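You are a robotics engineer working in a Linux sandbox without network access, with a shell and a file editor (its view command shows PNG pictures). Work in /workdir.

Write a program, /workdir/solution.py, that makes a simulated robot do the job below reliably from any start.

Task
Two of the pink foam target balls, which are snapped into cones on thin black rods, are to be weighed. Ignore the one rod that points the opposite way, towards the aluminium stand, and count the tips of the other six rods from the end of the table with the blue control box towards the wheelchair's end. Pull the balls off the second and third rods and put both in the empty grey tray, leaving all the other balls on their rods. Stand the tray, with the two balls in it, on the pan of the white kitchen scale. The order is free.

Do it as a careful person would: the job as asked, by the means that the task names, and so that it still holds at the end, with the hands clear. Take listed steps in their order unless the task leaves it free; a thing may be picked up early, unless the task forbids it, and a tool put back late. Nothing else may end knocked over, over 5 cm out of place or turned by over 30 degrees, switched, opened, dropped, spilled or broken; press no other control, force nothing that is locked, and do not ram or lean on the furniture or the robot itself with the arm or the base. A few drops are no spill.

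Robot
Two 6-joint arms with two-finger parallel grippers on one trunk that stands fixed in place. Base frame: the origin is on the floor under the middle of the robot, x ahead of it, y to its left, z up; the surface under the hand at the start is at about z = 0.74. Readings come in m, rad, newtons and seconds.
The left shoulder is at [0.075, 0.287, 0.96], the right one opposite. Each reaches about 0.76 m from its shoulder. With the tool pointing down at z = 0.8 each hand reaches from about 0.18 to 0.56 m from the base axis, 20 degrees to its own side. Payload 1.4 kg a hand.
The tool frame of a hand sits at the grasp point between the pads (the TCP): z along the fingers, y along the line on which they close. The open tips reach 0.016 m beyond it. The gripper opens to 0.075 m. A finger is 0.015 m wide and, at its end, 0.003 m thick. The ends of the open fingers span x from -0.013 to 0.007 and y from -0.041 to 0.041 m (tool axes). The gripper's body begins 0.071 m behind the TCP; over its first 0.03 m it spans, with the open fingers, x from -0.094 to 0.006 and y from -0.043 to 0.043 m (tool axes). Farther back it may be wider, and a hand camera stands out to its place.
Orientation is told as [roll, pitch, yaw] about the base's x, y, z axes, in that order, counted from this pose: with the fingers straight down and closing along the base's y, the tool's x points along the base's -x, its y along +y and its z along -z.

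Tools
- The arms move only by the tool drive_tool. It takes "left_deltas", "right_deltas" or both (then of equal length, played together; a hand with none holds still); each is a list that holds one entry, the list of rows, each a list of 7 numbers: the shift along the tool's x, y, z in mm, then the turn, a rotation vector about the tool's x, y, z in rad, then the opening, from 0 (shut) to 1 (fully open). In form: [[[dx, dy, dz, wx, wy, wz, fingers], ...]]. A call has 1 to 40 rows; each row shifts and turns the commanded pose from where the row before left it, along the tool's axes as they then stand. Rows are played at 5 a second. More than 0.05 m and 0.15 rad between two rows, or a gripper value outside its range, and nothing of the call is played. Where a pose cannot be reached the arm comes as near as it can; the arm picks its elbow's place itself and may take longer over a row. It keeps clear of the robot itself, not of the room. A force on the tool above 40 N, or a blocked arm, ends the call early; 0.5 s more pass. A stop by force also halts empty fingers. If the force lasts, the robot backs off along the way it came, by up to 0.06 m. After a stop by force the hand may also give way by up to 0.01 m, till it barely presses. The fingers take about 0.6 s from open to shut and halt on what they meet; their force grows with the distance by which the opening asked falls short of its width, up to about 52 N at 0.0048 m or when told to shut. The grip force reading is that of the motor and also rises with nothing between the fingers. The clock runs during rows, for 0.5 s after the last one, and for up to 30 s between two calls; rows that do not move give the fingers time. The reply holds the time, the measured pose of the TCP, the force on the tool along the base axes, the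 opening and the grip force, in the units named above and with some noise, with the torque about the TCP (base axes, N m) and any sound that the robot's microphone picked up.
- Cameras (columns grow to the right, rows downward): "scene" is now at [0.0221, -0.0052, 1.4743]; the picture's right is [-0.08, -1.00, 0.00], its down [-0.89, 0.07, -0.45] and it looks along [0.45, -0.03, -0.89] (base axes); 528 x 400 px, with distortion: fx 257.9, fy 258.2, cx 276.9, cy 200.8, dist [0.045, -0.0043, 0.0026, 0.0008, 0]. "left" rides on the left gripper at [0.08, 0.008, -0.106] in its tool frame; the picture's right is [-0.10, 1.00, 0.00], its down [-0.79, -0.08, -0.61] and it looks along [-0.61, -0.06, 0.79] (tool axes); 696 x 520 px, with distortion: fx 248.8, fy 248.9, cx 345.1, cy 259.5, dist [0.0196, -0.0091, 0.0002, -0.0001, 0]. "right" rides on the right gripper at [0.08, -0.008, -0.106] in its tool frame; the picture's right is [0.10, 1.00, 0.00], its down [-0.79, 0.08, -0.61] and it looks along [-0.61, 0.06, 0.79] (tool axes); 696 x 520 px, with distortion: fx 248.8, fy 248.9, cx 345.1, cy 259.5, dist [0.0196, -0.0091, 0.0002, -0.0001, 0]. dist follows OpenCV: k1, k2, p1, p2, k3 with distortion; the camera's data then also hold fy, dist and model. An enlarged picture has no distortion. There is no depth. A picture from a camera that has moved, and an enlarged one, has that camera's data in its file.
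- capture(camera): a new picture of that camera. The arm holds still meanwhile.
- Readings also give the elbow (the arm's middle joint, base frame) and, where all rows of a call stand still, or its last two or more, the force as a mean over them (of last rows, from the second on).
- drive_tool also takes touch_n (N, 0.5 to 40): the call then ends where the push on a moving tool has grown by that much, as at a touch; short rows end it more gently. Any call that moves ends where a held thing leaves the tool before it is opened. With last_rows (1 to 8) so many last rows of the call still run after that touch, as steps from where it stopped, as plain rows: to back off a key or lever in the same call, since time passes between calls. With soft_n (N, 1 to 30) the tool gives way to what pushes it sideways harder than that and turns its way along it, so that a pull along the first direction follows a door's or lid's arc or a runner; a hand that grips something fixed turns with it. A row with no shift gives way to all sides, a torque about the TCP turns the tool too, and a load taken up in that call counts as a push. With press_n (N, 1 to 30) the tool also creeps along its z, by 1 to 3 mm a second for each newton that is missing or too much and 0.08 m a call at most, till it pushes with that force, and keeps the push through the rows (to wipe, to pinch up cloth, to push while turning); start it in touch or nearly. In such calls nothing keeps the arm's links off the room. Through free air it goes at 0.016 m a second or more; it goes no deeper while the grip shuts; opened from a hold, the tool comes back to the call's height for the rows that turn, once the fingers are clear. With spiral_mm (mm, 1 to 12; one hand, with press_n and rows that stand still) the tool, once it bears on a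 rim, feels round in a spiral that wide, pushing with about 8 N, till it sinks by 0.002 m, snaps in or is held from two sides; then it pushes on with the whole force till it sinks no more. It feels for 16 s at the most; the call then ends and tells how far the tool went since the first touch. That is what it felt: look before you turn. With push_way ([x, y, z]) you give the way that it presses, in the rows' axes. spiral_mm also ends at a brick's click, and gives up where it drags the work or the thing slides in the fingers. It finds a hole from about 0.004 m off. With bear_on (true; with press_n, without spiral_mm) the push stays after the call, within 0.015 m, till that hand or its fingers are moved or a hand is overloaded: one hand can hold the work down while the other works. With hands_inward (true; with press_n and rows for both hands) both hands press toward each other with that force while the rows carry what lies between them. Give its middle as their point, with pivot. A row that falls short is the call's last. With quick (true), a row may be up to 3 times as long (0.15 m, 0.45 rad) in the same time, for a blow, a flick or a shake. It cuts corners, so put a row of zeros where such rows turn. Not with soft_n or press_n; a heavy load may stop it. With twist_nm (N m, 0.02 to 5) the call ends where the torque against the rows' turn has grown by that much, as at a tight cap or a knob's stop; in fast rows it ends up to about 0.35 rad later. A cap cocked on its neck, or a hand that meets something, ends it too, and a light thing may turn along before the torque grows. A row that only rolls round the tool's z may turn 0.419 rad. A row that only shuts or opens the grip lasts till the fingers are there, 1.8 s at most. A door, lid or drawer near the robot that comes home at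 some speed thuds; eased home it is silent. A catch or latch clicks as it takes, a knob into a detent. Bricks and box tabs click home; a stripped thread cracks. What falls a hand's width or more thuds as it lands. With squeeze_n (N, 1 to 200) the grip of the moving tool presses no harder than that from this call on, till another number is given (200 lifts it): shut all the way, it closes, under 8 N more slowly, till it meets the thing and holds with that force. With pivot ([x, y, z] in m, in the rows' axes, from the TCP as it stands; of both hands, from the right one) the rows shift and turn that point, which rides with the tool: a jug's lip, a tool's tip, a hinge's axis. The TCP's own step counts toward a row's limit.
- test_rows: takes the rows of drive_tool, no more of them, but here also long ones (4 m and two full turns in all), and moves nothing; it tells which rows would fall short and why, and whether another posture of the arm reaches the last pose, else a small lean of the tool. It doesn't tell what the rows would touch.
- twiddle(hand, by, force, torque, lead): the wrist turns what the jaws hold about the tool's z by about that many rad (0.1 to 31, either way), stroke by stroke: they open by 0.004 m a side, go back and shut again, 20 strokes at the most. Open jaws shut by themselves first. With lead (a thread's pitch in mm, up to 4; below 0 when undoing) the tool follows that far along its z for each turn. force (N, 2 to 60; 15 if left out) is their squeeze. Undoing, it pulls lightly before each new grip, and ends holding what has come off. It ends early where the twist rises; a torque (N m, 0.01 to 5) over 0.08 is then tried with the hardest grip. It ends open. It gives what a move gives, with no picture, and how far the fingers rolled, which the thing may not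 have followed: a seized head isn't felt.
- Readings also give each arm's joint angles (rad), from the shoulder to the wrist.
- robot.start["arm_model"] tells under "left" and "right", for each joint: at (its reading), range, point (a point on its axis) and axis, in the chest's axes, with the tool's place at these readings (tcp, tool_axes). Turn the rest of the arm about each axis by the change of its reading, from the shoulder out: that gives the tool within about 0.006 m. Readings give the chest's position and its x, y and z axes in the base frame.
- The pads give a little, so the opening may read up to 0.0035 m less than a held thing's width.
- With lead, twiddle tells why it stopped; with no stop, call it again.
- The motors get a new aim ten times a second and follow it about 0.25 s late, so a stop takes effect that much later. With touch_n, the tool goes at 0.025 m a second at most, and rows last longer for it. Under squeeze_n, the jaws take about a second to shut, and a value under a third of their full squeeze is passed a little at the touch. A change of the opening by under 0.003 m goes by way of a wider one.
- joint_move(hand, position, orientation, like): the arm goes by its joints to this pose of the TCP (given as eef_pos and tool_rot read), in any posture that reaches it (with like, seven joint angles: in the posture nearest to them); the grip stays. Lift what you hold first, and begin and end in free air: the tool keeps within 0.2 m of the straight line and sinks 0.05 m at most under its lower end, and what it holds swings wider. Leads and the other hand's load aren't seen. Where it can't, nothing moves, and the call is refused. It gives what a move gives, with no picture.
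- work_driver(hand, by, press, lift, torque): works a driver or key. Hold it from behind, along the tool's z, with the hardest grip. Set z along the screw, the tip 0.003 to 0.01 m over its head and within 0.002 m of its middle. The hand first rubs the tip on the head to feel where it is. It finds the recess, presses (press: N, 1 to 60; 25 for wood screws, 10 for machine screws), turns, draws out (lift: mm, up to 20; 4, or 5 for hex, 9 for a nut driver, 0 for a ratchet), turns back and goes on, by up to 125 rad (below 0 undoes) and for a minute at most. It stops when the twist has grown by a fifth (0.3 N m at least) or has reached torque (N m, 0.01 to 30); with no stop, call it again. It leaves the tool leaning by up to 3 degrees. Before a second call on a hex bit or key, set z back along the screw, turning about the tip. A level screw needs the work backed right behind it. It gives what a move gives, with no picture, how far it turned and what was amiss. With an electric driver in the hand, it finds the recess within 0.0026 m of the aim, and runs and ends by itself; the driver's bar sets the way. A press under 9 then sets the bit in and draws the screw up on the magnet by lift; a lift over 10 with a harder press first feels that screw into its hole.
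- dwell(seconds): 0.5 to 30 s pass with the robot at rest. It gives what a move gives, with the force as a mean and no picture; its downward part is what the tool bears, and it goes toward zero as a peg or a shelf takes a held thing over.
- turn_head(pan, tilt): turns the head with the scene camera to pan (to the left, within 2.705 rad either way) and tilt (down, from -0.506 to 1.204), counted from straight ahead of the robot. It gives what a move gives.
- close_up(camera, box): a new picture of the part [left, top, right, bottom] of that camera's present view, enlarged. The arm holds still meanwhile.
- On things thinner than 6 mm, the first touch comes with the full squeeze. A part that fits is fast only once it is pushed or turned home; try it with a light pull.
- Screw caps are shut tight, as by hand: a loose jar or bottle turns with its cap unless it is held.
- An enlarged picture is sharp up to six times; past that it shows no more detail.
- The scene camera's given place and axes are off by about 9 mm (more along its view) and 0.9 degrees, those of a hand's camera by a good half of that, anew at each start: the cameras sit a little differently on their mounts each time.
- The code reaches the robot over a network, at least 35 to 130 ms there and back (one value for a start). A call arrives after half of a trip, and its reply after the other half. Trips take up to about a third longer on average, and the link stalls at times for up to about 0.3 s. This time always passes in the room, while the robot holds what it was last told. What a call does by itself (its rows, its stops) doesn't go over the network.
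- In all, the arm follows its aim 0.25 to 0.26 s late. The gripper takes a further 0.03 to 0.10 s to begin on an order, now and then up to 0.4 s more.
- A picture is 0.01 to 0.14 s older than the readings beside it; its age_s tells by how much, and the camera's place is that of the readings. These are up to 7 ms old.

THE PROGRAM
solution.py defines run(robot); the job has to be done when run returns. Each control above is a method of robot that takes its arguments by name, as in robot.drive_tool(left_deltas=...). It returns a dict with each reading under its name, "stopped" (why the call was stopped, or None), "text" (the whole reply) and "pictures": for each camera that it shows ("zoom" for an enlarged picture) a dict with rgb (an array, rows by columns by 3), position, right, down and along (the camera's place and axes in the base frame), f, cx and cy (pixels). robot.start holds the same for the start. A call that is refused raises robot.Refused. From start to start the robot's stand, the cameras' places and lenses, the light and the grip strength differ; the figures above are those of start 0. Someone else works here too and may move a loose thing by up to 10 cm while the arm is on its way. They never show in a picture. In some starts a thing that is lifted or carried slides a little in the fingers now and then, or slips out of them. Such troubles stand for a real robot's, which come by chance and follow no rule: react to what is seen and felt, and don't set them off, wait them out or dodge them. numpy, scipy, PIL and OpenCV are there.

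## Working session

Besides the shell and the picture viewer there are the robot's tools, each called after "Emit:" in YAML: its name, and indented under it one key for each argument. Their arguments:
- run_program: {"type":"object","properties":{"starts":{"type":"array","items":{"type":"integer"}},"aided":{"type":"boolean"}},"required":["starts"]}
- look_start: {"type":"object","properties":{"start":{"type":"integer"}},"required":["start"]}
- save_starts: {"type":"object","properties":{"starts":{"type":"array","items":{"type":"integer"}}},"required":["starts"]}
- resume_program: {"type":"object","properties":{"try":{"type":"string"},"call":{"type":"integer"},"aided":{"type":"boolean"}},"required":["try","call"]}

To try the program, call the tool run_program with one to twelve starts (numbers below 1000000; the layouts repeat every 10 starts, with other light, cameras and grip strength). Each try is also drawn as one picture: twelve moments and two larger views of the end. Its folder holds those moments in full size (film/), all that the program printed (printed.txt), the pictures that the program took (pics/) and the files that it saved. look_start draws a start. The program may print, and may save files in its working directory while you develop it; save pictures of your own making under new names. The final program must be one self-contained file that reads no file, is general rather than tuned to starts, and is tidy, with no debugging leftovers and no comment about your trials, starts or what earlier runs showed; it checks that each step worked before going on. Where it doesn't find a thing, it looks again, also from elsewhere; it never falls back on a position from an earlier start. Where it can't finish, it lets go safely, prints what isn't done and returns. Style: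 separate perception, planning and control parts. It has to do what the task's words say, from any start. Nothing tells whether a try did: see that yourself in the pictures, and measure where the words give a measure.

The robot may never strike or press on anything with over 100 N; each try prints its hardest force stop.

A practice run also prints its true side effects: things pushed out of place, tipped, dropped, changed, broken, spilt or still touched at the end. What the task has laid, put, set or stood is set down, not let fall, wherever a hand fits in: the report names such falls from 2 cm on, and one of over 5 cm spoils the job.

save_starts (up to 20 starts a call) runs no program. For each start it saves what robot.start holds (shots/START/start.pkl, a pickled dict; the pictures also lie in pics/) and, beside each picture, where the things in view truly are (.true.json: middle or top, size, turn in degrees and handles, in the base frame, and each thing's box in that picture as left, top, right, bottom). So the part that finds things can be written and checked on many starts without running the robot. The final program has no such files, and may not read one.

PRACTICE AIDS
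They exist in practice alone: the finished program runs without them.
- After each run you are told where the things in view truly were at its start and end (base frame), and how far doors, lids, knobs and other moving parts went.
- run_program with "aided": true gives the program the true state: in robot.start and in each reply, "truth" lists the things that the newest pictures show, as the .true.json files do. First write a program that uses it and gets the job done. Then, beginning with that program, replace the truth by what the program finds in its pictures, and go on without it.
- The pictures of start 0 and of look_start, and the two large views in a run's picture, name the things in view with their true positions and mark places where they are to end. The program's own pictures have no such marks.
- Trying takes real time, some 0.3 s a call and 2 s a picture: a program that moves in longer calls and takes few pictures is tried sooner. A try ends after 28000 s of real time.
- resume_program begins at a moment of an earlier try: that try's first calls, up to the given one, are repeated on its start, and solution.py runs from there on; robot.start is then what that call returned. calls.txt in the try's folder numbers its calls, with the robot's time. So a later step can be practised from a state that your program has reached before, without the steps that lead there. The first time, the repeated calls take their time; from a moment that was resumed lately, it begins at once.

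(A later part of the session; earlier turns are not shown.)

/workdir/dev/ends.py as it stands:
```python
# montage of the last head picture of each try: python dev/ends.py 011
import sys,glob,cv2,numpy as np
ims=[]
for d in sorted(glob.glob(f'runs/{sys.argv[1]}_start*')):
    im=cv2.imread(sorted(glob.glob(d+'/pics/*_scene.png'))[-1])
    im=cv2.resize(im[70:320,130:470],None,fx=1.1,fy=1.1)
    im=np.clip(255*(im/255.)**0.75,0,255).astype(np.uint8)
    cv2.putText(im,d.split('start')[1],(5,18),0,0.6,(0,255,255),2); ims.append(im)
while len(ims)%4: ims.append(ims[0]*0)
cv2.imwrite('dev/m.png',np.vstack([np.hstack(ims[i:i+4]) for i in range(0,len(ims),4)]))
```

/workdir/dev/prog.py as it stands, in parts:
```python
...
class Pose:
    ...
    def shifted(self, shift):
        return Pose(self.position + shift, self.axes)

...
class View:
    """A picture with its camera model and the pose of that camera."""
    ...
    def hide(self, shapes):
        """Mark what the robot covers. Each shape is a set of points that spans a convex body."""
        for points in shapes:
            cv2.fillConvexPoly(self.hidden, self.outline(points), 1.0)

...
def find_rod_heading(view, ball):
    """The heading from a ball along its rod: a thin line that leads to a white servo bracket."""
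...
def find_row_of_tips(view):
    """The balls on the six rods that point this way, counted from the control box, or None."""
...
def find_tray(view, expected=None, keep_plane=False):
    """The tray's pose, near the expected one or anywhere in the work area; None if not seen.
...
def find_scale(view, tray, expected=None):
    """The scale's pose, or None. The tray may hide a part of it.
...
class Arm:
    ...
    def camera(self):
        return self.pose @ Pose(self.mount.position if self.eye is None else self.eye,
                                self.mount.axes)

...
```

View /workdir/dev/m.png

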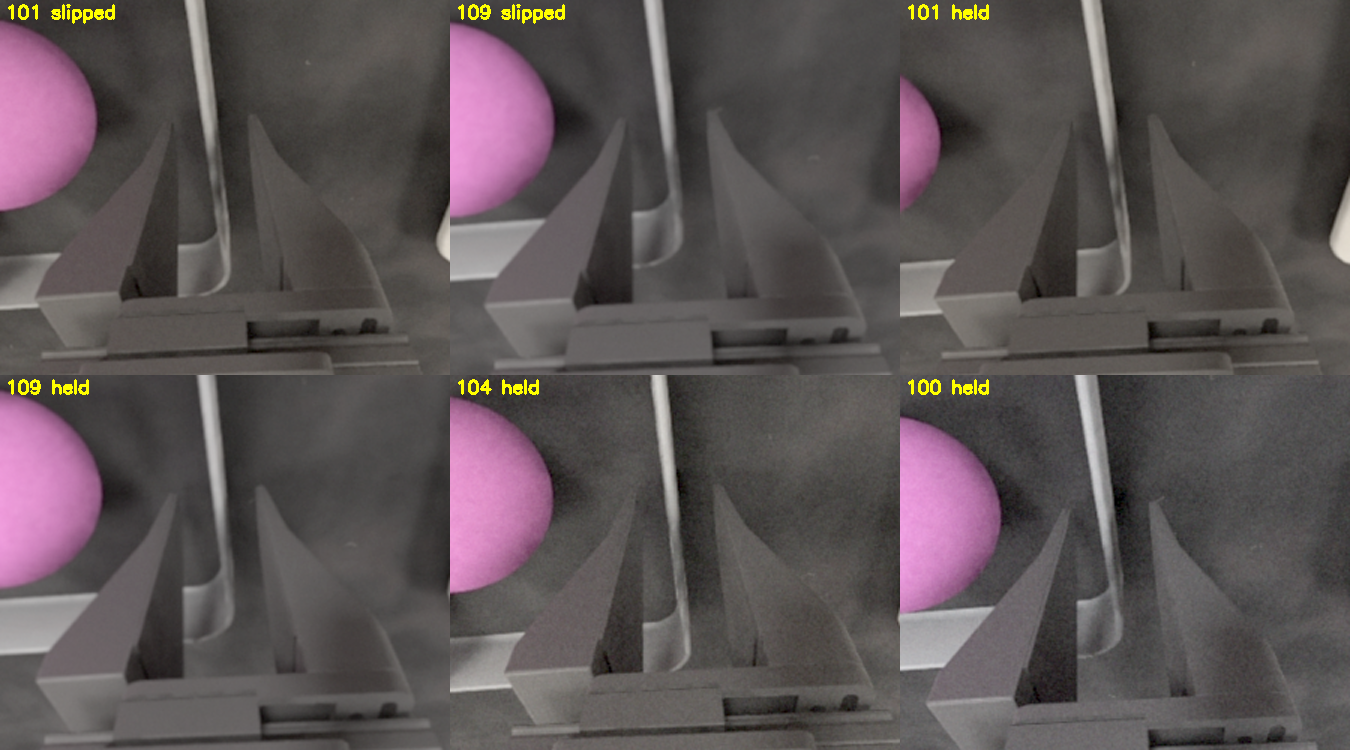

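Emit:
run_program:
  starts: [2210,3471,48122,5903,61734,7785,80216,9347,104458,271829,314150,777771]

```text
start 2210: the program ran to its end; ended at 145 s after 141 calls; force stops 0; side effects: none; picture: runs/012_start2210/film.png
truly, at the start (base frame, m): fifth target rod middle [0.617, -0.127, 0.774], turned to 0.0 degrees (shut 0.0, open 8.0); second target rod middle [0.602, 0.054, 0.774], turned to 0.0 degrees (shut 0.0, open 8.0); ball tray middle [0.3, -0.13, 0.757], turned 0.0 degrees; kitchen scale pan top [0.298, 0.17, 0.758], turned -90.0 degrees; kitchen scale middle [0.28, 0.17, 0.749], turned -90.0 degrees; kitchen scale tare button middle [0.194, 0.115, 0.759], slid to -0.0 (shut 0.0, open 0.002); foam ball middle [0.558, -0.142, 0.773], turned -75.0 degrees; foam ball middle [0.515, -0.338, 0.77], turned -53.0 degrees; fourth target rod middle [0.597, -0.277, 0.772], turned to 0.0 degrees (shut 0.0, open 8.0); foam ball middle [0.526, 0.049, 0.772], turned -87.0 degrees; foam ball middle [0.52, -0.427, 0.783], turned -57.0 degrees; sixth target rod middle [0.597, -0.377, 0.783], turned to 0.0 degrees (shut 0.0, open 8.0); foam ball middle [0.7, -0.363, 0.774], turned -77.0 degrees; foam ball middle [0.691, 0.163, 0.772], turned -83.0 degrees
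truly, at the end (base frame, m): fifth target rod middle [0.617, -0.127, 0.774], turned to -0.0 degrees (shut 0.0, open 8.0); second target rod middle [0.602, 0.053, 0.773], turned to -0.0 degrees (shut 0.0, open 8.0); ball tray middle [0.3, 0.17, 0.775], turned 0.0 degrees; kitchen scale pan top [0.298, 0.17, 0.758], turned -90.0 degrees; foam ball middle [0.297, 0.212, 0.793], turned -153.0 degrees; foam ball middle [0.52, -0.427, 0.783], turned -57.0 degrees; kitchen scale middle [0.28, 0.17, 0.749], turned -90.0 degrees; foam ball middle [0.275, 0.132, 0.794], turned -61.0 degrees; foam ball middle [0.515, -0.338, 0.77], turned -53.0 degrees; tumbler middle [0.495, 0.58, 0.786], turned -90.0 degrees; kitchen scale tare button middle [0.194, 0.115, 0.759], slid to -0.0 (shut 0.0, open 0.002); sixth target rod middle [0.597, -0.377, 0.783], turned to 0.0 degrees (shut 0.0, open 8.0); lid middle [0.63, 0.58, 0.9], turned -60.0 degrees; fourth target rod middle [0.597, -0.277, 0.772], turned to 0.0 degrees (shut 0.0, open 8.0)
truly, parts that move: fifth target rod turns from 0 (shut) to 8 (open) degrees: 0 at the start, 0 to 0.4 on the way, -0 at the end; second target rod turns from 0 (shut) to 8 (open) degrees: 0 at the start, -0.1 to 0.2 on the way, -0 at the end; kitchen scale tare button slides from 0 (shut) to 2 (open) mm: -0 at the start, -0 to -0 on the way, -0 at the end; fourth target rod turns from 0 (shut) to 8 (open) degrees: 0 at the start, 0 to 0 on the way, 0 at the end; sixth target rod turns from 0 (shut) to 8 (open) degrees: 0 at the start, 0 to 0 on the way, 0 at the end; first target rod turns from 0 (shut) to 8 (open) degrees: -0 at the start, -0 to -0 on the way, -0 at the end; fifth servo bracket turns from -1 (shut) to 90 (open) degrees: -1.4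 at the start, -1.4 to -1.4 on the way, -1.4 at the end; second servo bracket turns from -1 (shut) to 90 (open) degrees: -1.2 at the start, -1.4 to -0.5 on the way, -1.3 at the end
Done.

start 3471: the program ran to its end; ended at 149 s after 147 calls; force stops 0; side effects: none; picture: runs/012_start3471/film.png
truly, at the start (base frame, m): fifth target rod middle [0.667, -0.127, 0.774], turned to 0.0 degrees (shut 0.0, open 8.0); second target rod middle [0.652, 0.054, 0.774], turned to 0.0 degrees (shut 0.0, open 8.0); ball tray middle [0.35, -0.13, 0.757], turned 0.0 degrees; kitchen scale pan top [0.348, 0.17, 0.758], turned -90.0 degrees; kitchen scale tare button middle [0.244, 0.115, 0.759], slid to -0.0 (shut 0.0, open 0.002); kitchen scale middle [0.33, 0.17, 0.749], turned -90.0 degrees; foam ball middle [0.576, 0.049, 0.772], turned -87.0 degrees; foam ball middle [0.608, -0.142, 0.773], turned -75.0 degrees; foam ball middle [0.565, -0.338, 0.77], turned -53.0 degrees; fourth target rod middle [0.647, -0.277, 0.772], turned to 0.0 degrees (shut 0.0, open 8.0)
truly, at the end (base frame, m): fifth target rod middle [0.667, -0.127, 0.775], turned to 0.0 degrees (shut 0.0, open 8.0); second target rod middle [0.652, 0.053, 0.773], turned to -0.0 degrees (shut 0.0, open 8.0); ball tray middle [0.351, 0.169, 0.775], turned 0.0 degrees; kitchen scale pan top [0.348, 0.17, 0.758], turned -90.0 degrees; foam ball middle [0.324, 0.208, 0.793], turned -147.0 degrees; kitchen scale middle [0.33, 0.17, 0.749], turned -90.0 degrees; foam ball middle [0.378, 0.129, 0.794], turned -67.0 degrees; foam ball middle [0.57, -0.427, 0.783], turned -57.0 degrees; kitchen scale tare button middle [0.244, 0.115, 0.759], slid to -0.0 (shut 0.0, open 0.002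); foam ball middle [0.565, -0.338, 0.77], turned -53.0 degrees; tumbler middle [0.545, 0.58, 0.786], turned -90.0 degrees
truly, parts that move: fifth target rod turns from 0 (shut) to 8 (open) degrees: 0 at the start, 0 to 0.7 on the way, 0 at the end; second target rod turns from 0 (shut) to 8 (open) degrees: 0 at the start, -0.1 to 0.2 on the way, -0 at the end; kitchen scale tare button slides from 0 (shut) to 2 (open) mm: -0 at the start, -0 to -0 on the way, -0 at the end; fourth target rod turns from 0 (shut) to 8 (open) degrees: 0 at the start, 0 to 0 on the way, 0 at the end; first target rod turns from 0 (shut) to 8 (open) degrees: -0 at the start, -0 to -0 on the way, -0 at the end; fifth servo bracket turns from -1 (shut) to 90 (open) degrees: -1.4 at the start, -1.5 to -1.2 on the way, -1.2 at the end; second servo bracket turns from -1 (shut) to 90 (open) degrees: -1.2 at the start, -1.4 to -0.7 on the way, -1.3 at the end; fourth servo bracket turns from -1 (shut) to 90 (open) degrees: -1.1 at the start, -1.1 to -1.1 on the way, -1.1 at the end
Done.

start 48122: the program ran to its end; ended at 152 s after 156 calls; force stops 0; side effects: none; picture: runs/012_start48122/film.png
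truly, at the start (base frame, m): fifth target rod middle [0.617, -0.077, 0.774], turned to 0.0 degrees (shut 0.0, open 8.0); second target rod middle [0.602, 0.104, 0.774], turned to 0.0 degrees (shut 0.0, open 8.0); ball tray middle [0.3, -0.08, 0.757], turned 0.0 degrees; kitchen scale pan top [0.298, 0.22, 0.758], turned -90.0 degrees; kitchen scale middle [0.28, 0.22, 0.749], turned -90.0 degrees; kitchen scale tare button middle [0.194, 0.165, 0.759], slid to -0.0 (shut 0.0, open 0.002); foam ball middle [0.526, 0.099, 0.772], turned -87.0 degrees; foam ball middle [0.558, -0.092, 0.773], turned -75.0 degrees; foam ball middle [0.515, -0.288, 0.77], turned -53.0 degrees; fourth target rod middle [0.597, -0.227, 0.772], turned to 0.0 degrees (shut 0.0, open 8.0); foam ball middle [0.52, -0.377, 0.783], turned -57.0 degrees; sixth target rod middle [0.597, -0.327, 0.783], turned to 0.0 degrees (shut 0.0, open 8.0); foam ball middle [0.691, 0.213, 0.772], turned -83.0 degrees
truly, at the end (base frame, m): fifth target rod middle [0.617, -0.077, 0.774], turned to -0.0 degrees (shut 0.0, open 8.0); second target rod middle [0.602, 0.104, 0.771], turned to 0.0 degrees (shut 0.0, open 8.0); ball tray middle [0.309, 0.218, 0.775], turned 0.0 degrees; kitchen scale pan top [0.298, 0.22, 0.758], turned -90.0 degrees; foam ball middle [0.309, 0.258, 0.793], turned -149.0 degrees; kitchen scale middle [0.28, 0.22, 0.749], turned -90.0 degrees; foam ball middle [0.284, 0.176, 0.794], turned -55.0 degrees; foam ball middle [0.52, -0.377, 0.783], turned -57.0 degrees; kitchen scale tare button middle [0.194, 0.165, 0.759], slid to -0.0 (shut 0.0, open 0.002); foam ball middle [0.515, -0.288, 0.77], turned -53.0 degrees; tumbler middle [0.495, 0.63, 0.786], turned -90.0 degrees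; sixth target rod middle [0.597, -0.327, 0.783], turned to 0.0 degrees (shut 0.0, open 8.0); lid middle [0.63, 0.63, 0.9], turned -60.0 degrees
truly, parts that move: fifth target rod turns from 0 (shut) to 8 (open) degrees: 0 at the start, 0 to 0.2 on the way, -0 at the end; second target rod turns from 0 (shut) to 8 (open) degrees: 0 at the start, -0.4 to 0 on the way, 0 at the end; kitchen scale tare button slides from 0 (shut) to 2 (open) mm: -0 at the start, -0 to -0 on the way, -0 at the end; fourth target rod turns from 0 (shut) to 8 (open) degrees: 0 at the start, 0 to 0 on the way, 0 at the end; sixth target rod turns from 0 (shut) to 8 (open) degrees: 0 at the start, 0 to 0 on the way, 0 at the end; first target rod turns from 0 (shut) to 8 (open) degrees: -0 at the start, -0 to -0 on the way, -0 at the end; fifth servo bracket turns from -1 (shut) to 90 (open) degrees: -1.4 at the start, -1.6 to -1.4 on the way, -1.4 at the end; second servo bracket turns from -1 (shut) to 90 (open) degrees: -1.2 at the start, -1.7 to -1.2 on the way, -1.7 at the end
Done.

start 5903: the program ran to its end; ended at 156 s after 150 calls; force stops 0; side effects: none; picture: runs/012_start5903/film.png
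truly, at the start (base frame, m): fifth target rod middle [0.617, -0.127, 0.774], turned to 0.0 degrees (shut 0.0, open 8.0); second target rod middle [0.602, 0.054, 0.774], turned to 0.0 degrees (shut 0.0, open 8.0); ball tray middle [0.3, -0.13, 0.757], turned 0.0 degrees; kitchen scale pan top [0.298, 0.17, 0.758], turned -90.0 degrees; kitchen scale middle [0.28, 0.17, 0.749], turned -90.0 degrees; kitchen scale tare button middle [0.194, 0.115, 0.759], slid to -0.0 (shut 0.0, open 0.002); foam ball middle [0.52, -0.427, 0.783], turned -57.0 degrees; foam ball middle [0.515, -0.338, 0.77], turned -53.0 degrees; foam ball middle [0.526, 0.049, 0.772], turned -87.0 degrees; sixth target rod middle [0.597, -0.377, 0.783], turned to 0.0 degrees (shut 0.0, open 8.0); fourth target rod middle [0.597, -0.277, 0.772], turned to 0.0 degrees (shut 0.0, open 8.0)
truly, at the end (base frame, m): fifth target rod middle [0.617, -0.127, 0.774], turned to 0.0 degrees (shut 0.0, open 8.0); second target rod middle [0.602, 0.053, 0.773], turned to -0.0 degrees (shut 0.0, open 8.0); ball tray middle [0.3, 0.169, 0.775], turned 1.0 degrees; kitchen scale pan top [0.298, 0.17, 0.758], turned -90.0 degrees; foam ball middle [0.254, 0.213, 0.793], turned -104.0 degrees; foam ball middle [0.52, -0.427, 0.783], turned -57.0 degrees; kitchen scale middle [0.28, 0.17, 0.749], turned -90.0 degrees; foam ball middle [0.256, 0.132, 0.794], turned -58.0 degrees; foam ball middle [0.515, -0.338, 0.77], turned -53.0 degrees; tumbler middle [0.495, 0.58, 0.786], turned -90.0 degrees; kitchen scale tare button middle [0.194, 0.115, 0.759], slid to -0.0 (shut 0.0, open 0.002); sixth target rod middle [0.597, -0.377, 0.783], turned to 0.0 degrees (shut 0.0, open 8.0); lid middle [0.63, 0.58, 0.9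], turned -60.0 degrees; fourth target rod middle [0.597, -0.277, 0.772], turned to 0.0 degrees (shut 0.0, open 8.0)
truly, parts that move: fifth target rod turns from 0 (shut) to 8 (open) degrees: 0 at the start, 0 to 0.2 on the way, 0 at the end; second target rod turns from 0 (shut) to 8 (open) degrees: 0 at the start, -0.4 to 0 on the way, -0 at the end; kitchen scale tare button slides from 0 (shut) to 2 (open) mm: -0 at the start, -0 to -0 on the way, -0 at the end; sixth target rod turns from 0 (shut) to 8 (open) degrees: 0 at the start, 0 to 0 on the way, 0 at the end; fourth target rod turns from 0 (shut) to 8 (open) degrees: 0 at the start, 0 to 0 on the way, 0 at the end; first target rod turns from 0 (shut) to 8 (open) degrees: -0 at the start, -0 to -0 on the way, -0 at the end; fifth servo bracket turns from -1 (shut) to 90 (open) degrees: -1.4 at the start, -1.4 to -1.4 on the way, -1.4 at the end; second servo bracket turns from -1 (shut) to 90 (open) degrees: -1.2 at the start, -1.4 to 0.9 on the way, -1.4 at the end
Done.

start 61734: the program ran to its end; ended at 152 s after 155 calls; force stops 0; side effects: none; picture: runs/012_start61734/film.png
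truly, at the start (base frame, m): fifth target rod middle [0.667, -0.127, 0.774], turned to 0.0 degrees (shut 0.0, open 8.0); second target rod middle [0.652, 0.054, 0.774], turned to 0.0 degrees (shut 0.0, open 8.0); ball tray middle [0.35, -0.13, 0.757], turned 0.0 degrees; kitchen scale pan top [0.348, 0.17, 0.758], turned -90.0 degrees; kitchen scale tare button middle [0.244, 0.115, 0.759], slid to -0.0 (shut 0.0, open 0.002); kitchen scale middle [0.33, 0.17, 0.749], turned -90.0 degrees; foam ball middle [0.576, 0.049, 0.772], turned -87.0 degrees; foam ball middle [0.57, -0.427, 0.783], turned -57.0 degrees; foam ball middle [0.565, -0.338, 0.77], turned -53.0 degrees; foam ball middle [0.608, -0.142, 0.773], turned -75.0 degrees; sixth target rod middle [0.647, -0.377, 0.783], turned to 0.0 degrees (shut 0.0, open 8.0)
truly, at the end (base frame, m): fifth target rod middle [0.667, -0.127, 0.774], turned to 0.0 degrees (shut 0.0, open 8.0); second target rod middle [0.652, 0.053, 0.773], turned to -0.0 degrees (shut 0.0, open 8.0); ball tray middle [0.357, 0.165, 0.775], turned 1.0 degrees; kitchen scale pan top [0.348, 0.17, 0.758], turned -90.0 degrees; foam ball middle [0.33, 0.207, 0.793], turned -147.0 degrees; kitchen scale middle [0.33, 0.17, 0.749], turned -90.0 degrees; foam ball middle [0.57, -0.427, 0.783], turned -57.0 degrees; foam ball middle [0.386, 0.125, 0.794], turned -66.0 degrees; kitchen scale tare button middle [0.244, 0.115, 0.759], slid to -0.0 (shut 0.0, open 0.002); foam ball middle [0.565, -0.338, 0.77], turned -53.0 degrees; tumbler middle [0.545, 0.58, 0.786], turned -90.0 degrees
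truly, parts that move: fifth target rod turns from 0 (shut) to 8 (open) degrees: 0 at the start, 0 to 0.1 on the way, 0 at the end; second target rod turns from 0 (shut) to 8 (open) degrees: 0 at the start, -0.3 to 0.3 on the way, -0 at the end; kitchen scale tare button slides from 0 (shut) to 2 (open) mm: -0 at the start, -0 to -0 on the way, -0 at the end; sixth target rod turns from 0 (shut) to 8 (open) degrees: 0 at the start, 0 to 0 on the way, 0 at the end; first target rod turns from 0 (shut) to 8 (open) degrees: -0 at the start, -0 to -0 on the way, -0 at the end; fourth target rod turns from 0 (shut) to 8 (open) degrees: 0 at the start, 0 to 0 on the way, 0 at the end; fifth servo bracket turns from -1 (shut) to 90 (open) degrees: -1.4 at the start, -1.8 to -1.4 on the way, -1.4 at the end; second servo bracket turns from -1 (shut) to 90 (open) degrees: -1.2 at the start, -1.9 to 0.3 on the way, -1.4 at the end
Done.

start 7785: the program ran to its end; ended at 151 s after 147 calls; force stops 0; side effects: none; picture: runs/012_start7785/film.png
truly, at the start (base frame, m): fifth target rod middle [0.617, -0.077, 0.774], turned to 0.0 degrees (shut 0.0, open 8.0); second target rod middle [0.602, 0.104, 0.774], turned to 0.0 degrees (shut 0.0, open 8.0); ball tray middle [0.3, -0.08, 0.757], turned 0.0 degrees; kitchen scale pan top [0.298, 0.22, 0.758], turned -90.0 degrees; kitchen scale middle [0.28, 0.22, 0.749], turned -90.0 degrees; kitchen scale tare button middle [0.194, 0.165, 0.759], slid to -0.0 (shut 0.0, open 0.002); foam ball middle [0.526, 0.099, 0.772], turned -87.0 degrees; foam ball middle [0.558, -0.092, 0.773], turned -75.0 degrees; foam ball middle [0.515, -0.288, 0.77], turned -53.0 degrees; fourth target rod middle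 [0.597, -0.227, 0.772], turned to 0.0 degrees (shut 0.0, open 8.0); foam ball middle [0.52, -0.377, 0.783], turned -57.0 degrees; sixth target rod middle [0.597, -0.327, 0.783], turned to 0.0 degrees (shut 0.0, open 8.0); foam ball middle [0.691, 0.213, 0.772], turned -83.0 degrees
truly, at the end (base frame, m): fifth target rod middle [0.617, -0.077, 0.774], turned to -0.0 degrees (shut 0.0, open 8.0); second target rod middle [0.602, 0.104, 0.773], turned to 0.0 degrees (shut 0.0, open 8.0); ball tray middle [0.296, 0.216, 0.775], turned 0.0 degrees; kitchen scale pan top [0.298, 0.22, 0.758], turned -90.0 degrees; foam ball middle [0.293, 0.262, 0.793], turned -150.0 degrees; foam ball middle [0.267, 0.178, 0.794], turned -52.0 degrees; kitchen scale middle [0.28, 0.22, 0.749], turned -90.0 degrees; foam ball middle [0.52, -0.377, 0.783], turned -57.0 degrees; kitchen scale tare button middle [0.194, 0.165, 0.759], slid to -0.0 (shut 0.0, open 0.002); foam ball middle [0.515, -0.288, 0.77], turned -53.0 degrees; tumbler middle [0.495, 0.63, 0.786], turned -90.0 degrees; sixth target rod middle [0.597, -0.327, 0.783], turned to 0.0 degrees (shut 0.0, open 8.0); lid middle [0.63, 0.63, 0.9], turned -60.0 degrees
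truly, parts that move: fifth target rod turns from 0 (shut) to 8 (open) degrees: 0 at the start, -0.1 to 0 on the way, -0 at the end; second target rod turns from 0 (shut) to 8 (open) degrees: 0 at the start, -0.2 to 0 on the way, 0 at the end; kitchen scale tare button slides from 0 (shut) to 2 (open) mm: -0 at the start, -0 to -0 on the way, -0 at the end; fourth target rod turns from 0 (shut) to 8 (open) degrees: 0 at the start, 0 to 0 on the way, 0 at the end; sixth target rod turns from 0 (shut) to 8 (open) degrees: 0 at the start, 0 to 0 on the way, 0 at the end; first target rod turns from 0 (shut) to 8 (open) degrees: -0 at the start, -0 to -0 on the way, -0 at the end; fifth servo bracket turns from -1 (shut) to 90 (open) degrees: -1.4 at the start, -1.7 to -1.4 on the way, -1.4 at the end; second servo bracket turns from -1 (shut) to 90 (open) degrees: -1.2 at the start, -1.4 to -1.2 on the way, -1.3 at the end
Done.

start 80216: the program ran to its end; ended at 149 s after 151 calls; force stops 0; side effects: none; picture: runs/012_start80216/film.png
truly, at the start (base frame, m): fifth target rod middle [0.617, -0.127, 0.774], turned to 0.0 degrees (shut 0.0, open 8.0); second target rod middle [0.602, 0.054, 0.774], turned to 0.0 degrees (shut 0.0, open 8.0); ball tray middle [0.3, -0.13, 0.757], turned 0.0 degrees; kitchen scale pan top [0.298, 0.17, 0.758], turned -90.0 degrees; kitchen scale middle [0.28, 0.17, 0.749], turned -90.0 degrees; kitchen scale tare button middle [0.194, 0.115, 0.759], slid to -0.0 (shut 0.0, open 0.002); foam ball middle [0.526, 0.049, 0.772], turned -87.0 degrees; foam ball middle [0.558, -0.142, 0.773], turned -75.0 degrees; foam ball middle [0.515, -0.338, 0.77], turned -53.0 degrees; fourth target rod middle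 [0.597, -0.277, 0.772], turned to 0.0 degrees (shut 0.0, open 8.0); foam ball middle [0.691, 0.163, 0.772], turned -83.0 degrees; foam ball middle [0.52, -0.427, 0.783], turned -57.0 degrees; sixth target rod middle [0.597, -0.377, 0.783], turned to 0.0 degrees (shut 0.0, open 8.0)
truly, at the end (base frame, m): fifth target rod middle [0.617, -0.127, 0.774], turned to 0.0 degrees (shut 0.0, open 8.0); second target rod middle [0.602, 0.054, 0.773], turned to 0.1 degrees (shut 0.0, open 8.0); ball tray middle [0.296, 0.168, 0.775], turned 0.0 degrees; foam ball middle [0.297, 0.213, 0.793], turned -153.0 degrees; foam ball middle [0.52, -0.427, 0.783], turned -57.0 degrees; kitchen scale middle [0.28, 0.17, 0.749], turned -90.0 degrees; foam ball middle [0.275, 0.133, 0.794], turned -63.0 degrees; foam ball middle [0.515, -0.338, 0.77], turned -53.0 degrees; tumbler middle [0.495, 0.58, 0.786], turned -90.0 degrees; kitchen scale tare button middle [0.194, 0.115, 0.759], slid to -0.0 (shut 0.0, open 0.002); sixth target rod middle [0.597, -0.377, 0.783], turned to 0.0 degrees (shut 0.0, open 8.0); lid middle [0.63, 0.58, 0.9], turned -60.0 degrees; fourth target rod middle [0.597, -0.277, 0.772], turned to 0.0 degrees (shut 0.0, open 8.0)
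truly, parts that move: fifth target rod turns from 0 (shut) to 8 (open) degrees: 0 at the start, -0.4 to 0 on the way, 0 at the end; second target rod turns from 0 (shut) to 8 (open) degrees: 0 at the start, -0.2 to 0.1 on the way, 0.1 at the end; kitchen scale tare button slides from 0 (shut) to 2 (open) mm: -0 at the start, -0 to -0 on the way, -0 at the end; fourth target rod turns from 0 (shut) to 8 (open) degrees: 0 at the start, 0 to 0 on the way, 0 at the end; sixth target rod turns from 0 (shut) to 8 (open) degrees: 0 at the start, 0 to 0 on the way, 0 at the end; first target rod turns from 0 (shut) to 8 (open) degrees: -0 at the start, -0 to -0 on the way, -0 at the end; fifth servo bracket turns from -1 (shut) to 90 (open) degrees: -1.4 at the start, -1.5 to -1.4 on the way, -1.4 at the end; second servo bracket turns from -1 (shut) to 90 (open) degrees: -1.2 at the start, -1.4 to 0.9 on the way, -1.4 at the end
Done.

start 9347: the program ran to its end; ended at 174 s after 166 calls; force stops 0; side effects: none; picture: runs/012_start9347/film.png
truly, at the start (base frame, m): fifth target rod middle [0.667, -0.127, 0.774], turned to 0.0 degrees (shut 0.0, open 8.0); second target rod middle [0.652, 0.054, 0.774], turned to 0.0 degrees (shut 0.0, open 8.0); ball tray middle [0.35, -0.13, 0.757], turned 0.0 degrees; kitchen scale pan top [0.348, 0.17, 0.758], turned -90.0 degrees; kitchen scale middle [0.33, 0.17, 0.749], turned -90.0 degrees; kitchen scale tare button middle [0.244, 0.115, 0.759], slid to -0.0 (shut 0.0, open 0.002); foam ball middle [0.576, 0.049, 0.772], turned -87.0 degrees; foam ball middle [0.57, -0.427, 0.783], turned -57.0 degrees; foam ball middle [0.565, -0.338, 0.77], turned -53.0 degrees; foam ball middle [0.741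, 0.163, 0.772], turned -83.0 degrees; sixth target rod middle [0.647, -0.377, 0.783], turned to 0.0 degrees (shut 0.0, open 8.0); foam ball middle [0.608, -0.142, 0.773], turned -75.0 degrees
truly, at the end (base frame, m): fifth target rod middle [0.667, -0.127, 0.774], turned to 0.0 degrees (shut 0.0, open 8.0); second target rod middle [0.652, 0.054, 0.773], turned to 0.0 degrees (shut 0.0, open 8.0); ball tray middle [0.354, 0.168, 0.775], turned 1.0 degrees; kitchen scale pan top [0.348, 0.17, 0.758], turned -90.0 degrees; foam ball middle [0.326, 0.209, 0.793], turned -146.0 degrees; kitchen scale middle [0.33, 0.17, 0.749], turned -90.0 degrees; foam ball middle [0.38, 0.129, 0.794], turned -64.0 degrees; kitchen scale tare button middle [0.244, 0.115, 0.759], slid to -0.0 (shut 0.0, open 0.002); foam ball middle [0.57, -0.427, 0.783], turned -57.0 degrees; foam ball middle [0.565, -0.338, 0.77], turned -53.0 degrees; tumbler middle [0.545, 0.58, 0.786], turned -90.0 degrees
truly, parts that move: fifth target rod turns from 0 (shut) to 8 (open) degrees: 0 at the start, 0 to 0.2 on the way, 0 at the end; second target rod turns from 0 (shut) to 8 (open) degrees: 0 at the start, -0.1 to 0.3 on the way, 0 at the end; kitchen scale tare button slides from 0 (shut) to 2 (open) mm: -0 at the start, -0 to -0 on the way, -0 at the end; sixth target rod turns from 0 (shut) to 8 (open) degrees: 0 at the start, 0 to 0 on the way, 0 at the end; first target rod turns from 0 (shut) to 8 (open) degrees: -0 at the start, -0 to -0 on the way, -0 at the end; fourth target rod turns from 0 (shut) to 8 (open) degrees: 0 at the start, 0 to 0 on the way, 0 at the end; fifth servo bracket turns from -1 (shut) to 90 (open) degrees: -1.4 at the start, -1.4 to -1.4 on the way, -1.4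 at the end; second servo bracket turns from -1 (shut) to 90 (open) degrees: -1.2 at the start, -1.5 to 0.3 on the way, -1.4 at the end
Done.

start 104458: the program ran to its end; ended at 174 s after 168 calls; force stops 0; side effects: none; picture: runs/012_start104458/film.png
truly, at the start (base frame, m): fifth target rod middle [0.617, -0.077, 0.774], turned to 0.0 degrees (shut 0.0, open 8.0); second target rod middle [0.602, 0.104, 0.774], turned to 0.0 degrees (shut 0.0, open 8.0); ball tray middle [0.3, -0.08, 0.757], turned 0.0 degrees; kitchen scale pan top [0.298, 0.22, 0.758], turned -90.0 degrees; kitchen scale tare button middle [0.194, 0.165, 0.759], slid to -0.0 (shut 0.0, open 0.002); kitchen scale middle [0.28, 0.22, 0.749], turned -90.0 degrees; foam ball middle [0.52, -0.377, 0.783], turned -57.0 degrees; foam ball middle [0.526, 0.099, 0.772], turned -87.0 degrees; foam ball middle [0.515, -0.288, 0.77], turned -53.0 degrees; sixth target rod middle [0.597, -0.326, 0.783], turned to 0.0 degrees (shut 0.0, open 8.0); foam ball middle [0.558, -0.092, 0.773], turned -75.0 degrees; fourth target rod middle [0.597, -0.227, 0.772], turned to 0.0 degrees (shut 0.0, open 8.0)
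truly, at the end (base frame, m): fifth target rod middle [0.617, -0.077, 0.774], turned to -0.0 degrees (shut 0.0, open 8.0); second target rod middle [0.602, 0.104, 0.773], turned to -0.0 degrees (shut 0.0, open 8.0); ball tray middle [0.302, 0.222, 0.775], turned 1.0 degrees; foam ball middle [0.298, 0.265, 0.793], turned -148.0 degrees; foam ball middle [0.276, 0.181, 0.794], turned -51.0 degrees; kitchen scale middle [0.28, 0.22, 0.749], turned -90.0 degrees; foam ball middle [0.52, -0.377, 0.783], turned -57.0 degrees; kitchen scale tare button middle [0.194, 0.165, 0.759], slid to -0.0 (shut 0.0, open 0.002); foam ball middle [0.515, -0.288, 0.77], turned -53.0 degrees; tumbler middle [0.495, 0.63, 0.786], turned -90.0 degrees; sixth target rod middle [0.597, -0.326, 0.783], turned to 0.0 degrees (shut 0.0, open 8.0); lid middle [0.63, 0.63, 0.9], turned -60.0 degrees
truly, parts that move: fifth target rod turns from 0 (shut) to 8 (open) degrees: 0 at the start, 0 to 0.3 on the way, -0 at the end; second target rod turns from 0 (shut) to 8 (open) degrees: 0 at the start, -0.2 to 0 on the way, -0 at the end; kitchen scale tare button slides from 0 (shut) to 2 (open) mm: -0 at the start, -0 to -0 on the way, -0 at the end; sixth target rod turns from 0 (shut) to 8 (open) degrees: 0 at the start, 0 to 0 on the way, 0 at the end; fourth target rod turns from 0 (shut) to 8 (open) degrees: 0 at the start, 0 to 0 on the way, 0 at the end; first target rod turns from 0 (shut) to 8 (open) degrees: -0 at the start, -0 to -0 on the way, -0 at the end; fifth servo bracket turns from -1 (shut) to 90 (open) degrees: -1.4 at the start, -1.8 to -1.4 on the way, -1.4 at the end; second servo bracket turns from -1 (shut) to 90 (open) degrees: -1.2 at the start, -1.3 to -1.2 on the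 way, -1.3 at the end
Setback: the left hand lost its load.
Setback: the left arm stopped: stopped in row 2 (left hand): the held thing left the tool; the commanded pose is now the measured one.
Done.

start 271829: the program ran to its end; ended at 148 s after 158 calls; force stops 0; side effects: none; picture: runs/012_start271829/film.png
truly, at the start (base frame, m): fifth target rod middle [0.617, -0.127, 0.774], turned to 0.0 degrees (shut 0.0, open 8.0); second target rod middle [0.602, 0.054, 0.774], turned to 0.0 degrees (shut 0.0, open 8.0); ball tray middle [0.3, -0.13, 0.757], turned 0.0 degrees; kitchen scale pan top [0.298, 0.17, 0.758], turned -90.0 degrees; kitchen scale middle [0.28, 0.17, 0.749], turned -90.0 degrees; kitchen scale tare button middle [0.194, 0.115, 0.759], slid to -0.0 (shut 0.0, open 0.002); foam ball middle [0.526, 0.049, 0.772], turned -87.0 degrees; foam ball middle [0.52, -0.427, 0.783], turned -57.0 degrees; foam ball middle [0.515, -0.338, 0.77], turned -53.0 degrees; sixth target rod middle [0.597, -0.377, 0.783], turned to 0.0 degrees (shut 0.0, open 8.0); foam ball middle [0.558, -0.142, 0.773], turned -75.0 degrees; foam ball middle [0.691, 0.163, 0.772], turned -83.0 degrees
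truly, at the end (base frame, m): fifth target rod middle [0.617, -0.127, 0.774], turned to 0.0 degrees (shut 0.0, open 8.0); second target rod middle [0.602, 0.054, 0.773], turned to 0.0 degrees (shut 0.0, open 8.0); ball tray middle [0.301, 0.167, 0.775], turned 2.0 degrees; kitchen scale pan top [0.298, 0.17, 0.758], turned -90.0 degrees; foam ball middle [0.302, 0.208, 0.793], turned -150.0 degrees; foam ball middle [0.52, -0.427, 0.783], turned -57.0 degrees; kitchen scale middle [0.28, 0.17, 0.749], turned -90.0 degrees; foam ball middle [0.278, 0.127, 0.794], turned -59.0 degrees; foam ball middle [0.515, -0.338, 0.77], turned -53.0 degrees; tumbler middle [0.495, 0.58, 0.786], turned -90.0 degrees; kitchen scale tare button middle [0.194, 0.115, 0.759], slid to -0.0 (shut 0.0, open 0.002); sixth target rod middle [0.597, -0.377, 0.783], turned to 0.0 degrees (shut 0.0, open 8.0); lid middle [0.63, 0.58, 0.9], turned -60.0 degrees; fourth target rod middle [0.597, -0.277, 0.772], turned to 0.0 degrees (shut 0.0, open 8.0)
truly, parts that move: fifth target rod turns from 0 (shut) to 8 (open) degrees: 0 at the start, -0.1 to 0 on the way, 0 at the end; second target rod turns from 0 (shut) to 8 (open) degrees: 0 at the start, -0.3 to 0 on the way, 0 at the end; kitchen scale tare button slides from 0 (shut) to 2 (open) mm: -0 at the start, -0 to -0 on the way, -0 at the end; sixth target rod turns from 0 (shut) to 8 (open) degrees: 0 at the start, 0 to 0 on the way, 0 at the end; fourth target rod turns from 0 (shut) to 8 (open) degrees: 0 at the start, 0 to 0 on the way, 0 at the end; first target rod turns from 0 (shut) to 8 (open) degrees: -0 at the start, -0 to -0 on the way, -0 at the end; fifth servo bracket turns from -1 (shut) to 90 (open) degrees: -1.4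 at the start, -1.5 to -1.4 on the way, -1.4 at the end; second servo bracket turns from -1 (shut) to 90 (open) degrees: -1.2 at the start, -1.4 to 0.3 on the way, -1.4 at the end
Done.

start 314150: the program ran to its end; ended at 151 s after 150 calls; force stops 0; side effects: none; picture: runs/012_start314150/film.png
truly, at the start (base frame, m): fifth target rod middle [0.617, -0.127, 0.774], turned to 0.0 degrees (shut 0.0, open 8.0); second target rod middle [0.602, 0.054, 0.774], turned to 0.0 degrees (shut 0.0, open 8.0); ball tray middle [0.3, -0.13, 0.757], turned 0.0 degrees; kitchen scale pan top [0.298, 0.17, 0.758], turned -90.0 degrees; kitchen scale middle [0.28, 0.17, 0.749], turned -90.0 degrees; kitchen scale tare button middle [0.194, 0.115, 0.759], slid to -0.0 (shut 0.0, open 0.002); foam ball middle [0.526, 0.049, 0.772], turned -87.0 degrees; foam ball middle [0.558, -0.142, 0.773], turned -75.0 degrees; foam ball middle [0.515, -0.338, 0.77], turned -53.0 degrees; fourth target rod middle [0.597, -0.277, 0.772], turned to 0.0 degrees (shut 0.0, open 8.0); foam ball middle [0.52, -0.427, 0.783], turned -57.0 degrees; sixth target rod middle [0.597, -0.377, 0.783], turned to 0.0 degrees (shut 0.0, open 8.0); foam ball middle [0.691, 0.163, 0.772], turned -83.0 degrees
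truly, at the end (base frame, m): fifth target rod middle [0.617, -0.127, 0.774], turned to 0.0 degrees (shut 0.0, open 8.0); second target rod middle [0.602, 0.053, 0.773], turned to -0.0 degrees (shut 0.0, open 8.0); ball tray middle [0.298, 0.169, 0.775], turned 0.0 degrees; kitchen scale pan top [0.298, 0.17, 0.758], turned -90.0 degrees; foam ball middle [0.298, 0.211, 0.793], turned -153.0 degrees; foam ball middle [0.52, -0.427, 0.783], turned -57.0 degrees; kitchen scale middle [0.28, 0.17, 0.749], turned -90.0 degrees; foam ball middle [0.275, 0.132, 0.794], turned -61.0 degrees; foam ball middle [0.515, -0.338, 0.77], turned -53.0 degrees; tumbler middle [0.495, 0.58, 0.786], turned -90.0 degrees; kitchen scale tare button middle [0.194, 0.115, 0.759], slid to -0.0 (shut 0.0, open 0.002); sixth target rod middle [0.597, -0.377, 0.783], turned to 0.0 degrees (shut 0.0, open 8.0); lid middle [0.63, 0.58, 0.9], turned -60.0 degrees; fourth target rod middle [0.597, -0.277, 0.772], turned to 0.0 degrees (shut 0.0, open 8.0)
truly, parts that move: fifth target rod turns from 0 (shut) to 8 (open) degrees: 0 at the start, 0 to 0.5 on the way, 0 at the end; second target rod turns from 0 (shut) to 8 (open) degrees: 0 at the start, 0 to 0.2 on the way, -0 at the end; kitchen scale tare button slides from 0 (shut) to 2 (open) mm: -0 at the start, -0 to -0 on the way, -0 at the end; fourth target rod turns from 0 (shut) to 8 (open) degrees: 0 at the start, 0 to 0 on the way, 0 at the end; sixth target rod turns from 0 (shut) to 8 (open) degrees: 0 at the start, 0 to 0 on the way, 0 at the end; first target rod turns from 0 (shut) to 8 (open) degrees: -0 at the start, -0 to -0 on the way, -0 at the end; fifth servo bracket turns from -1 (shut) to 90 (open) degrees: -1.4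 at the start, -1.5 to -1.4 on the way, -1.4 at the end; second servo bracket turns from -1 (shut) to 90 (open) degrees: -1.2 at the start, -1.6 to 0 on the way, -1.4 at the end
Done.

start 777771: the program ran to its end; ended at 165 s after 158 calls; force stops 0; side effects: none; picture: runs/012_start777771/film.png
truly, at the start (base frame, m): fifth target rod middle [0.667, -0.127, 0.774], turned to 0.0 degrees (shut 0.0, open 8.0); second target rod middle [0.652, 0.054, 0.774], turned to 0.0 degrees (shut 0.0, open 8.0); ball tray middle [0.35, -0.13, 0.757], turned 0.0 degrees; kitchen scale pan top [0.348, 0.17, 0.758], turned -90.0 degrees; kitchen scale tare button middle [0.244, 0.115, 0.759], slid to -0.0 (shut 0.0, open 0.002); kitchen scale middle [0.33, 0.17, 0.749], turned -90.0 degrees; foam ball middle [0.576, 0.049, 0.772], turned -87.0 degrees; foam ball middle [0.57, -0.427, 0.783], turned -57.0 degrees; foam ball middle [0.565, -0.338, 0.77], turned -53.0 degrees; sixth target rod middle [0.647, -0.377, 0.783], turned to 0.0 degrees (shut 0.0, open 8.0); foam ball middle [0.608, -0.142, 0.773], turned -75.0 degrees
truly, at the end (base frame, m): fifth target rod middle [0.667, -0.127, 0.774], turned to -0.0 degrees (shut 0.0, open 8.0); second target rod middle [0.652, 0.054, 0.773], turned to 0.0 degrees (shut 0.0, open 8.0); ball tray middle [0.355, 0.162, 0.775], turned 1.0 degrees; kitchen scale pan top [0.348, 0.17, 0.758], turned -90.0 degrees; foam ball middle [0.325, 0.203, 0.793], turned -146.0 degrees; kitchen scale middle [0.33, 0.17, 0.749], turned -90.0 degrees; foam ball middle [0.57, -0.427, 0.783], turned -57.0 degrees; foam ball middle [0.382, 0.121, 0.794], turned -64.0 degrees; kitchen scale tare button middle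 [0.244, 0.115, 0.759], slid to -0.0 (shut 0.0, open 0.002); foam ball middle [0.565, -0.338, 0.77], turned -53.0 degrees; tumbler middle [0.545, 0.58, 0.786], turned -90.0 degrees
truly, parts that move: fifth target rod turns from 0 (shut) to 8 (open) degrees: 0 at the start, 0 to 0 on the way, -0 at the end; second target rod turns from 0 (shut) to 8 (open) degrees: 0 at the start, 0 to 0.4 on the way, 0 at the end; kitchen scale tare button slides from 0 (shut) to 2 (open) mm: -0 at the start, -0 to -0 on the way, -0 at the end; sixth target rod turns from 0 (shut) to 8 (open) degrees: 0 at the start, 0 to 0 on the way, 0 at the end; fourth target rod turns from 0 (shut) to 8 (open) degrees: 0 at the start, 0 to 0 on the way, 0 at the end; first target rod turns from 0 (shut) to 8 (open) degrees: -0 at the start, -0 to -0 on the way, -0 at the end; fifth servo bracket turns from -1 (shut) to 90 (open) degrees: -1.4 at the start, -1.7 to -1.4 on the way, -1.4 at the end; second servo bracket turns from -1 (shut) to 90 (open) degrees: -1.2 at the start, -1.4 to -0.5 on the way, -1.3 at the end
Done.
```

```bash
cd /workdir && python dev/ends.py 012 && cat > dev/t17.py <<'E'
import sys,glob,json,cv2,numpy as np
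sys.path.insert(0,'dev'); import prog as P
from PIL import Image
def view(f):
    j=json.load(open(f[:-4]+'.json')); j['rgb']=np.array(Image.open(f).convert('RGB')); return P.View(j)
for d in sorted(sum((glob.glob(f'runs/{a}_start*') for a in sys.argv[1:]),[])):
    calls=open(d+'/calls.txt').read()
    out=[]
    for f in sorted(glob.glob(d+'/pics/*_scene.png'))[1:]:
        n=int(f.split('/')[-1][:3]); z=f'{d}/pics/{n+1:03d}_zoom.png'
        t=P.find_tray(view(z))
        out.append(None if t is None else tuple(int(x) for x in np.round(t.position[:2]*1000)))
    print(d[5:],'heads',calls.count('turn_head'),'caps',calls.count('capture'),out)
E
python dev/t17.py 011 012
```

```text
011_start100 heads 4 caps 31 [(293, -138), (293, -138), (293, -138), (297, 159)]
011_start101 heads 5 caps 35 [(354, -126), (354, -125), (354, -126), (354, -121), (353, 172)]
011_start102 heads 4 caps 31 [(289, -73), (289, -73), (289, -73), (287, 223)]
011_start103 heads 4 caps 33 [(282, -137), (282, -137), (282, -137), (280, 159)]
011_start104 heads 4 caps 33 [(353, -118), (354, -118), (354, -118), (350, 179)]
011_start105 heads 4 caps 31 [(289, -68), (289, -68), (289, -68), (290, 227)]
011_start106 heads 4 caps 32 [(287, -124), (288, -124), (288, -124), (284, 172)]
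011_start107 heads 4 caps 32 [(362, -118), (362, -118), (362, -118), (359, 179)]
011_start108 heads 4 caps 33 [(317, -75), (316, -75), (316, -75), (316, 220)]
011_start109 heads 5 caps 37 [(297, -111), (297, -111), (297, -111), (289, -104), (302, 186)]
012_start104458 heads 5 caps 36 [(295, -78), (296, -78), (296, -78), (291, -71), (299, 223)]
012_start2210 heads 4 caps 28 [(295, -132), (296, -132), (295, -132), (295, 167)]
012_start271829 heads 4 caps 31 [(304, -124), (304, -123), (304, -123), (307, 171)]
012_start314150 heads 4 caps 30 [(288, -139), (288, -139), (287, -139), (286, 159)]
012_start3471 heads 4 caps 31 [(343, -128), (343, -128), (343, -129), (339, 169)]
012_start48122 heads 4 caps 32 [(310, -75), (310, -75), (310, -75), (318, 222)]
012_start5903 heads 4 caps 31 [(303, -133), (304, -133), (304, -133), (303, 164)]
012_start61734 heads 4 caps 32 [(345, -122), (345, -122), (345, -122), (353, 172)]
012_start777771 heads 4 caps 32 [(340, -138), (339, -138), (340, -138), (349, 154)]
012_start7785 heads 4 caps 32 [(296, -69), (295, -68), (295, -68), (290, 226)]
012_start80216 heads 4 caps 32 [(306, -131), (306, -131), (306, -131), (300, 166)]
012_start9347 heads 4 caps 32 [(349, -118), (349, -118), (349, -118), (357, 178)]
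```

View /workdir/dev/m.png

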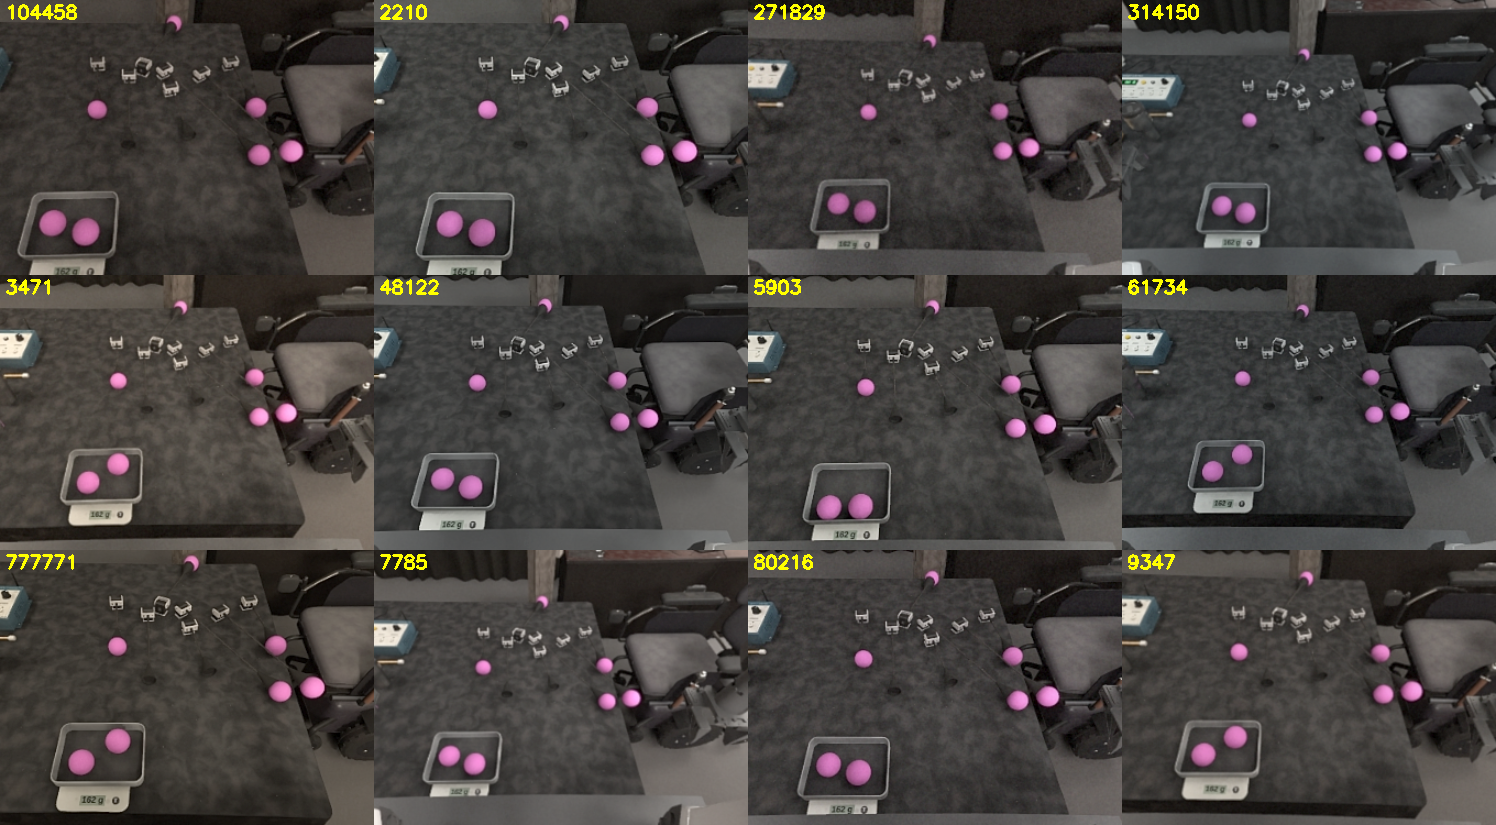

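```bash
cd /workdir && nproc && cat > dev/t18.py <<'E'
# stress of the first survey on degraded pictures
import sys,glob,json,cv2,numpy as np
sys.path.insert(0,'dev'); import prog as P
from PIL import Image
from multiprocessing import Pool
cv2.setNumThreads(1)
DEG={'none':{},'dark':dict(g=0.6),'bright':dict(g=1.5),'warm':dict(c=(1.1,1,0.9)),'cold':dict(c=(0.9,1,1.1)),'green':dict(c=(0.94,1.06,0.94)),'magenta':dict(c=(1.05,0.95,1.05)),'blur':dict(b=0.9),'noise':dict(n=4)}
def view(f,g=1,c=(1,1,1),b=0,n=0):
    j=json.load(open(f[:-4]+'.json')); im=np.array(Image.open(f).convert('RGB')).astype(np.float32)
    if b: im=cv2.GaussianBlur(im,(0,0),b)
    im=im*g*np.array(c)+np.random.default_rng(1).normal(0,n+1e-9,im.shape)
    j['rgb']=np.clip(im,0,255).round().astype(np.uint8); return P.View(j)
def one(a):
    d,name=a; k=DEG[name]
    f=sorted(glob.glob(d+'/pics/*_scene.png'))[1]; n=int(f.split('/')[-1][:3])
    z=lambda i:f'{d}/pics/{n+i:03d}_zoom.png'
    tray=P.find_tray((lambda v:(v.hide([P.STAND_SHADOW]),v)[1])(view(z(1),**k)))
    if tray is None: return 'tray'
    v=view(f,**k); sight=tray.position-v.camera.position; off=sight*(P.TABLE_Z-tray.position[2])/sight[2]
    def cv(f):
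        v=view(f,**k); v.camera=v.camera.shifted(off); v.hide([P.STAND_SHADOW]); return v
    row=P.find_row_of_tips(cv(f))
    if row is None: return 'row'
    hs=[P.find_rod_heading(cv(z(2+i)),row[1+i]) for i in (0,1)]
    if None in hs: return 'heading'
    if abs(np.degrees(hs[0])-3.5)>4 or abs(np.degrees(hs[1])-14.5)>4: return 'HEADING %s'%np.degrees(hs)
    v=cv(z(4)); t=P.find_tray(v)
    if t is None: return 'tray2'
    s=P.find_scale(v,t)
    if s is None: return 'scale'
    e=s.position[:2]-t.position[:2]-[-0.02,0.3]
    if np.abs(e).max()>0.012 or abs(s.yaw)>0.08: return 'SCALE %s %.2f'%(np.round(e*1000),s.yaw)
    return 'ok'
if __name__=='__main__':
    ds=sorted(sum((glob.glob(f'runs/{a}_start*') for a in sys.argv[1:]),[]))
    with Pool() as p:
        for name in DEG:
            r=p.map(one,[(d,name) for d in ds])
            print(name,r.count('ok'),'/',len(r),[(d.split('start')[1],x) for d,x in zip(ds,r) if x!='ok'],flush=True)
E
OMP_NUM_THREADS=1 timeout 570 python dev/t18.py 011 012
```

```text
2
none 22 / 22 []
dark 22 / 22 []
bright 21 / 22 [('100', 'row')]
warm 22 / 22 []
cold 22 / 22 []
green 22 / 22 []
magenta 22 / 22 []
blur 22 / 22 []
noise 22 / 22 []
```

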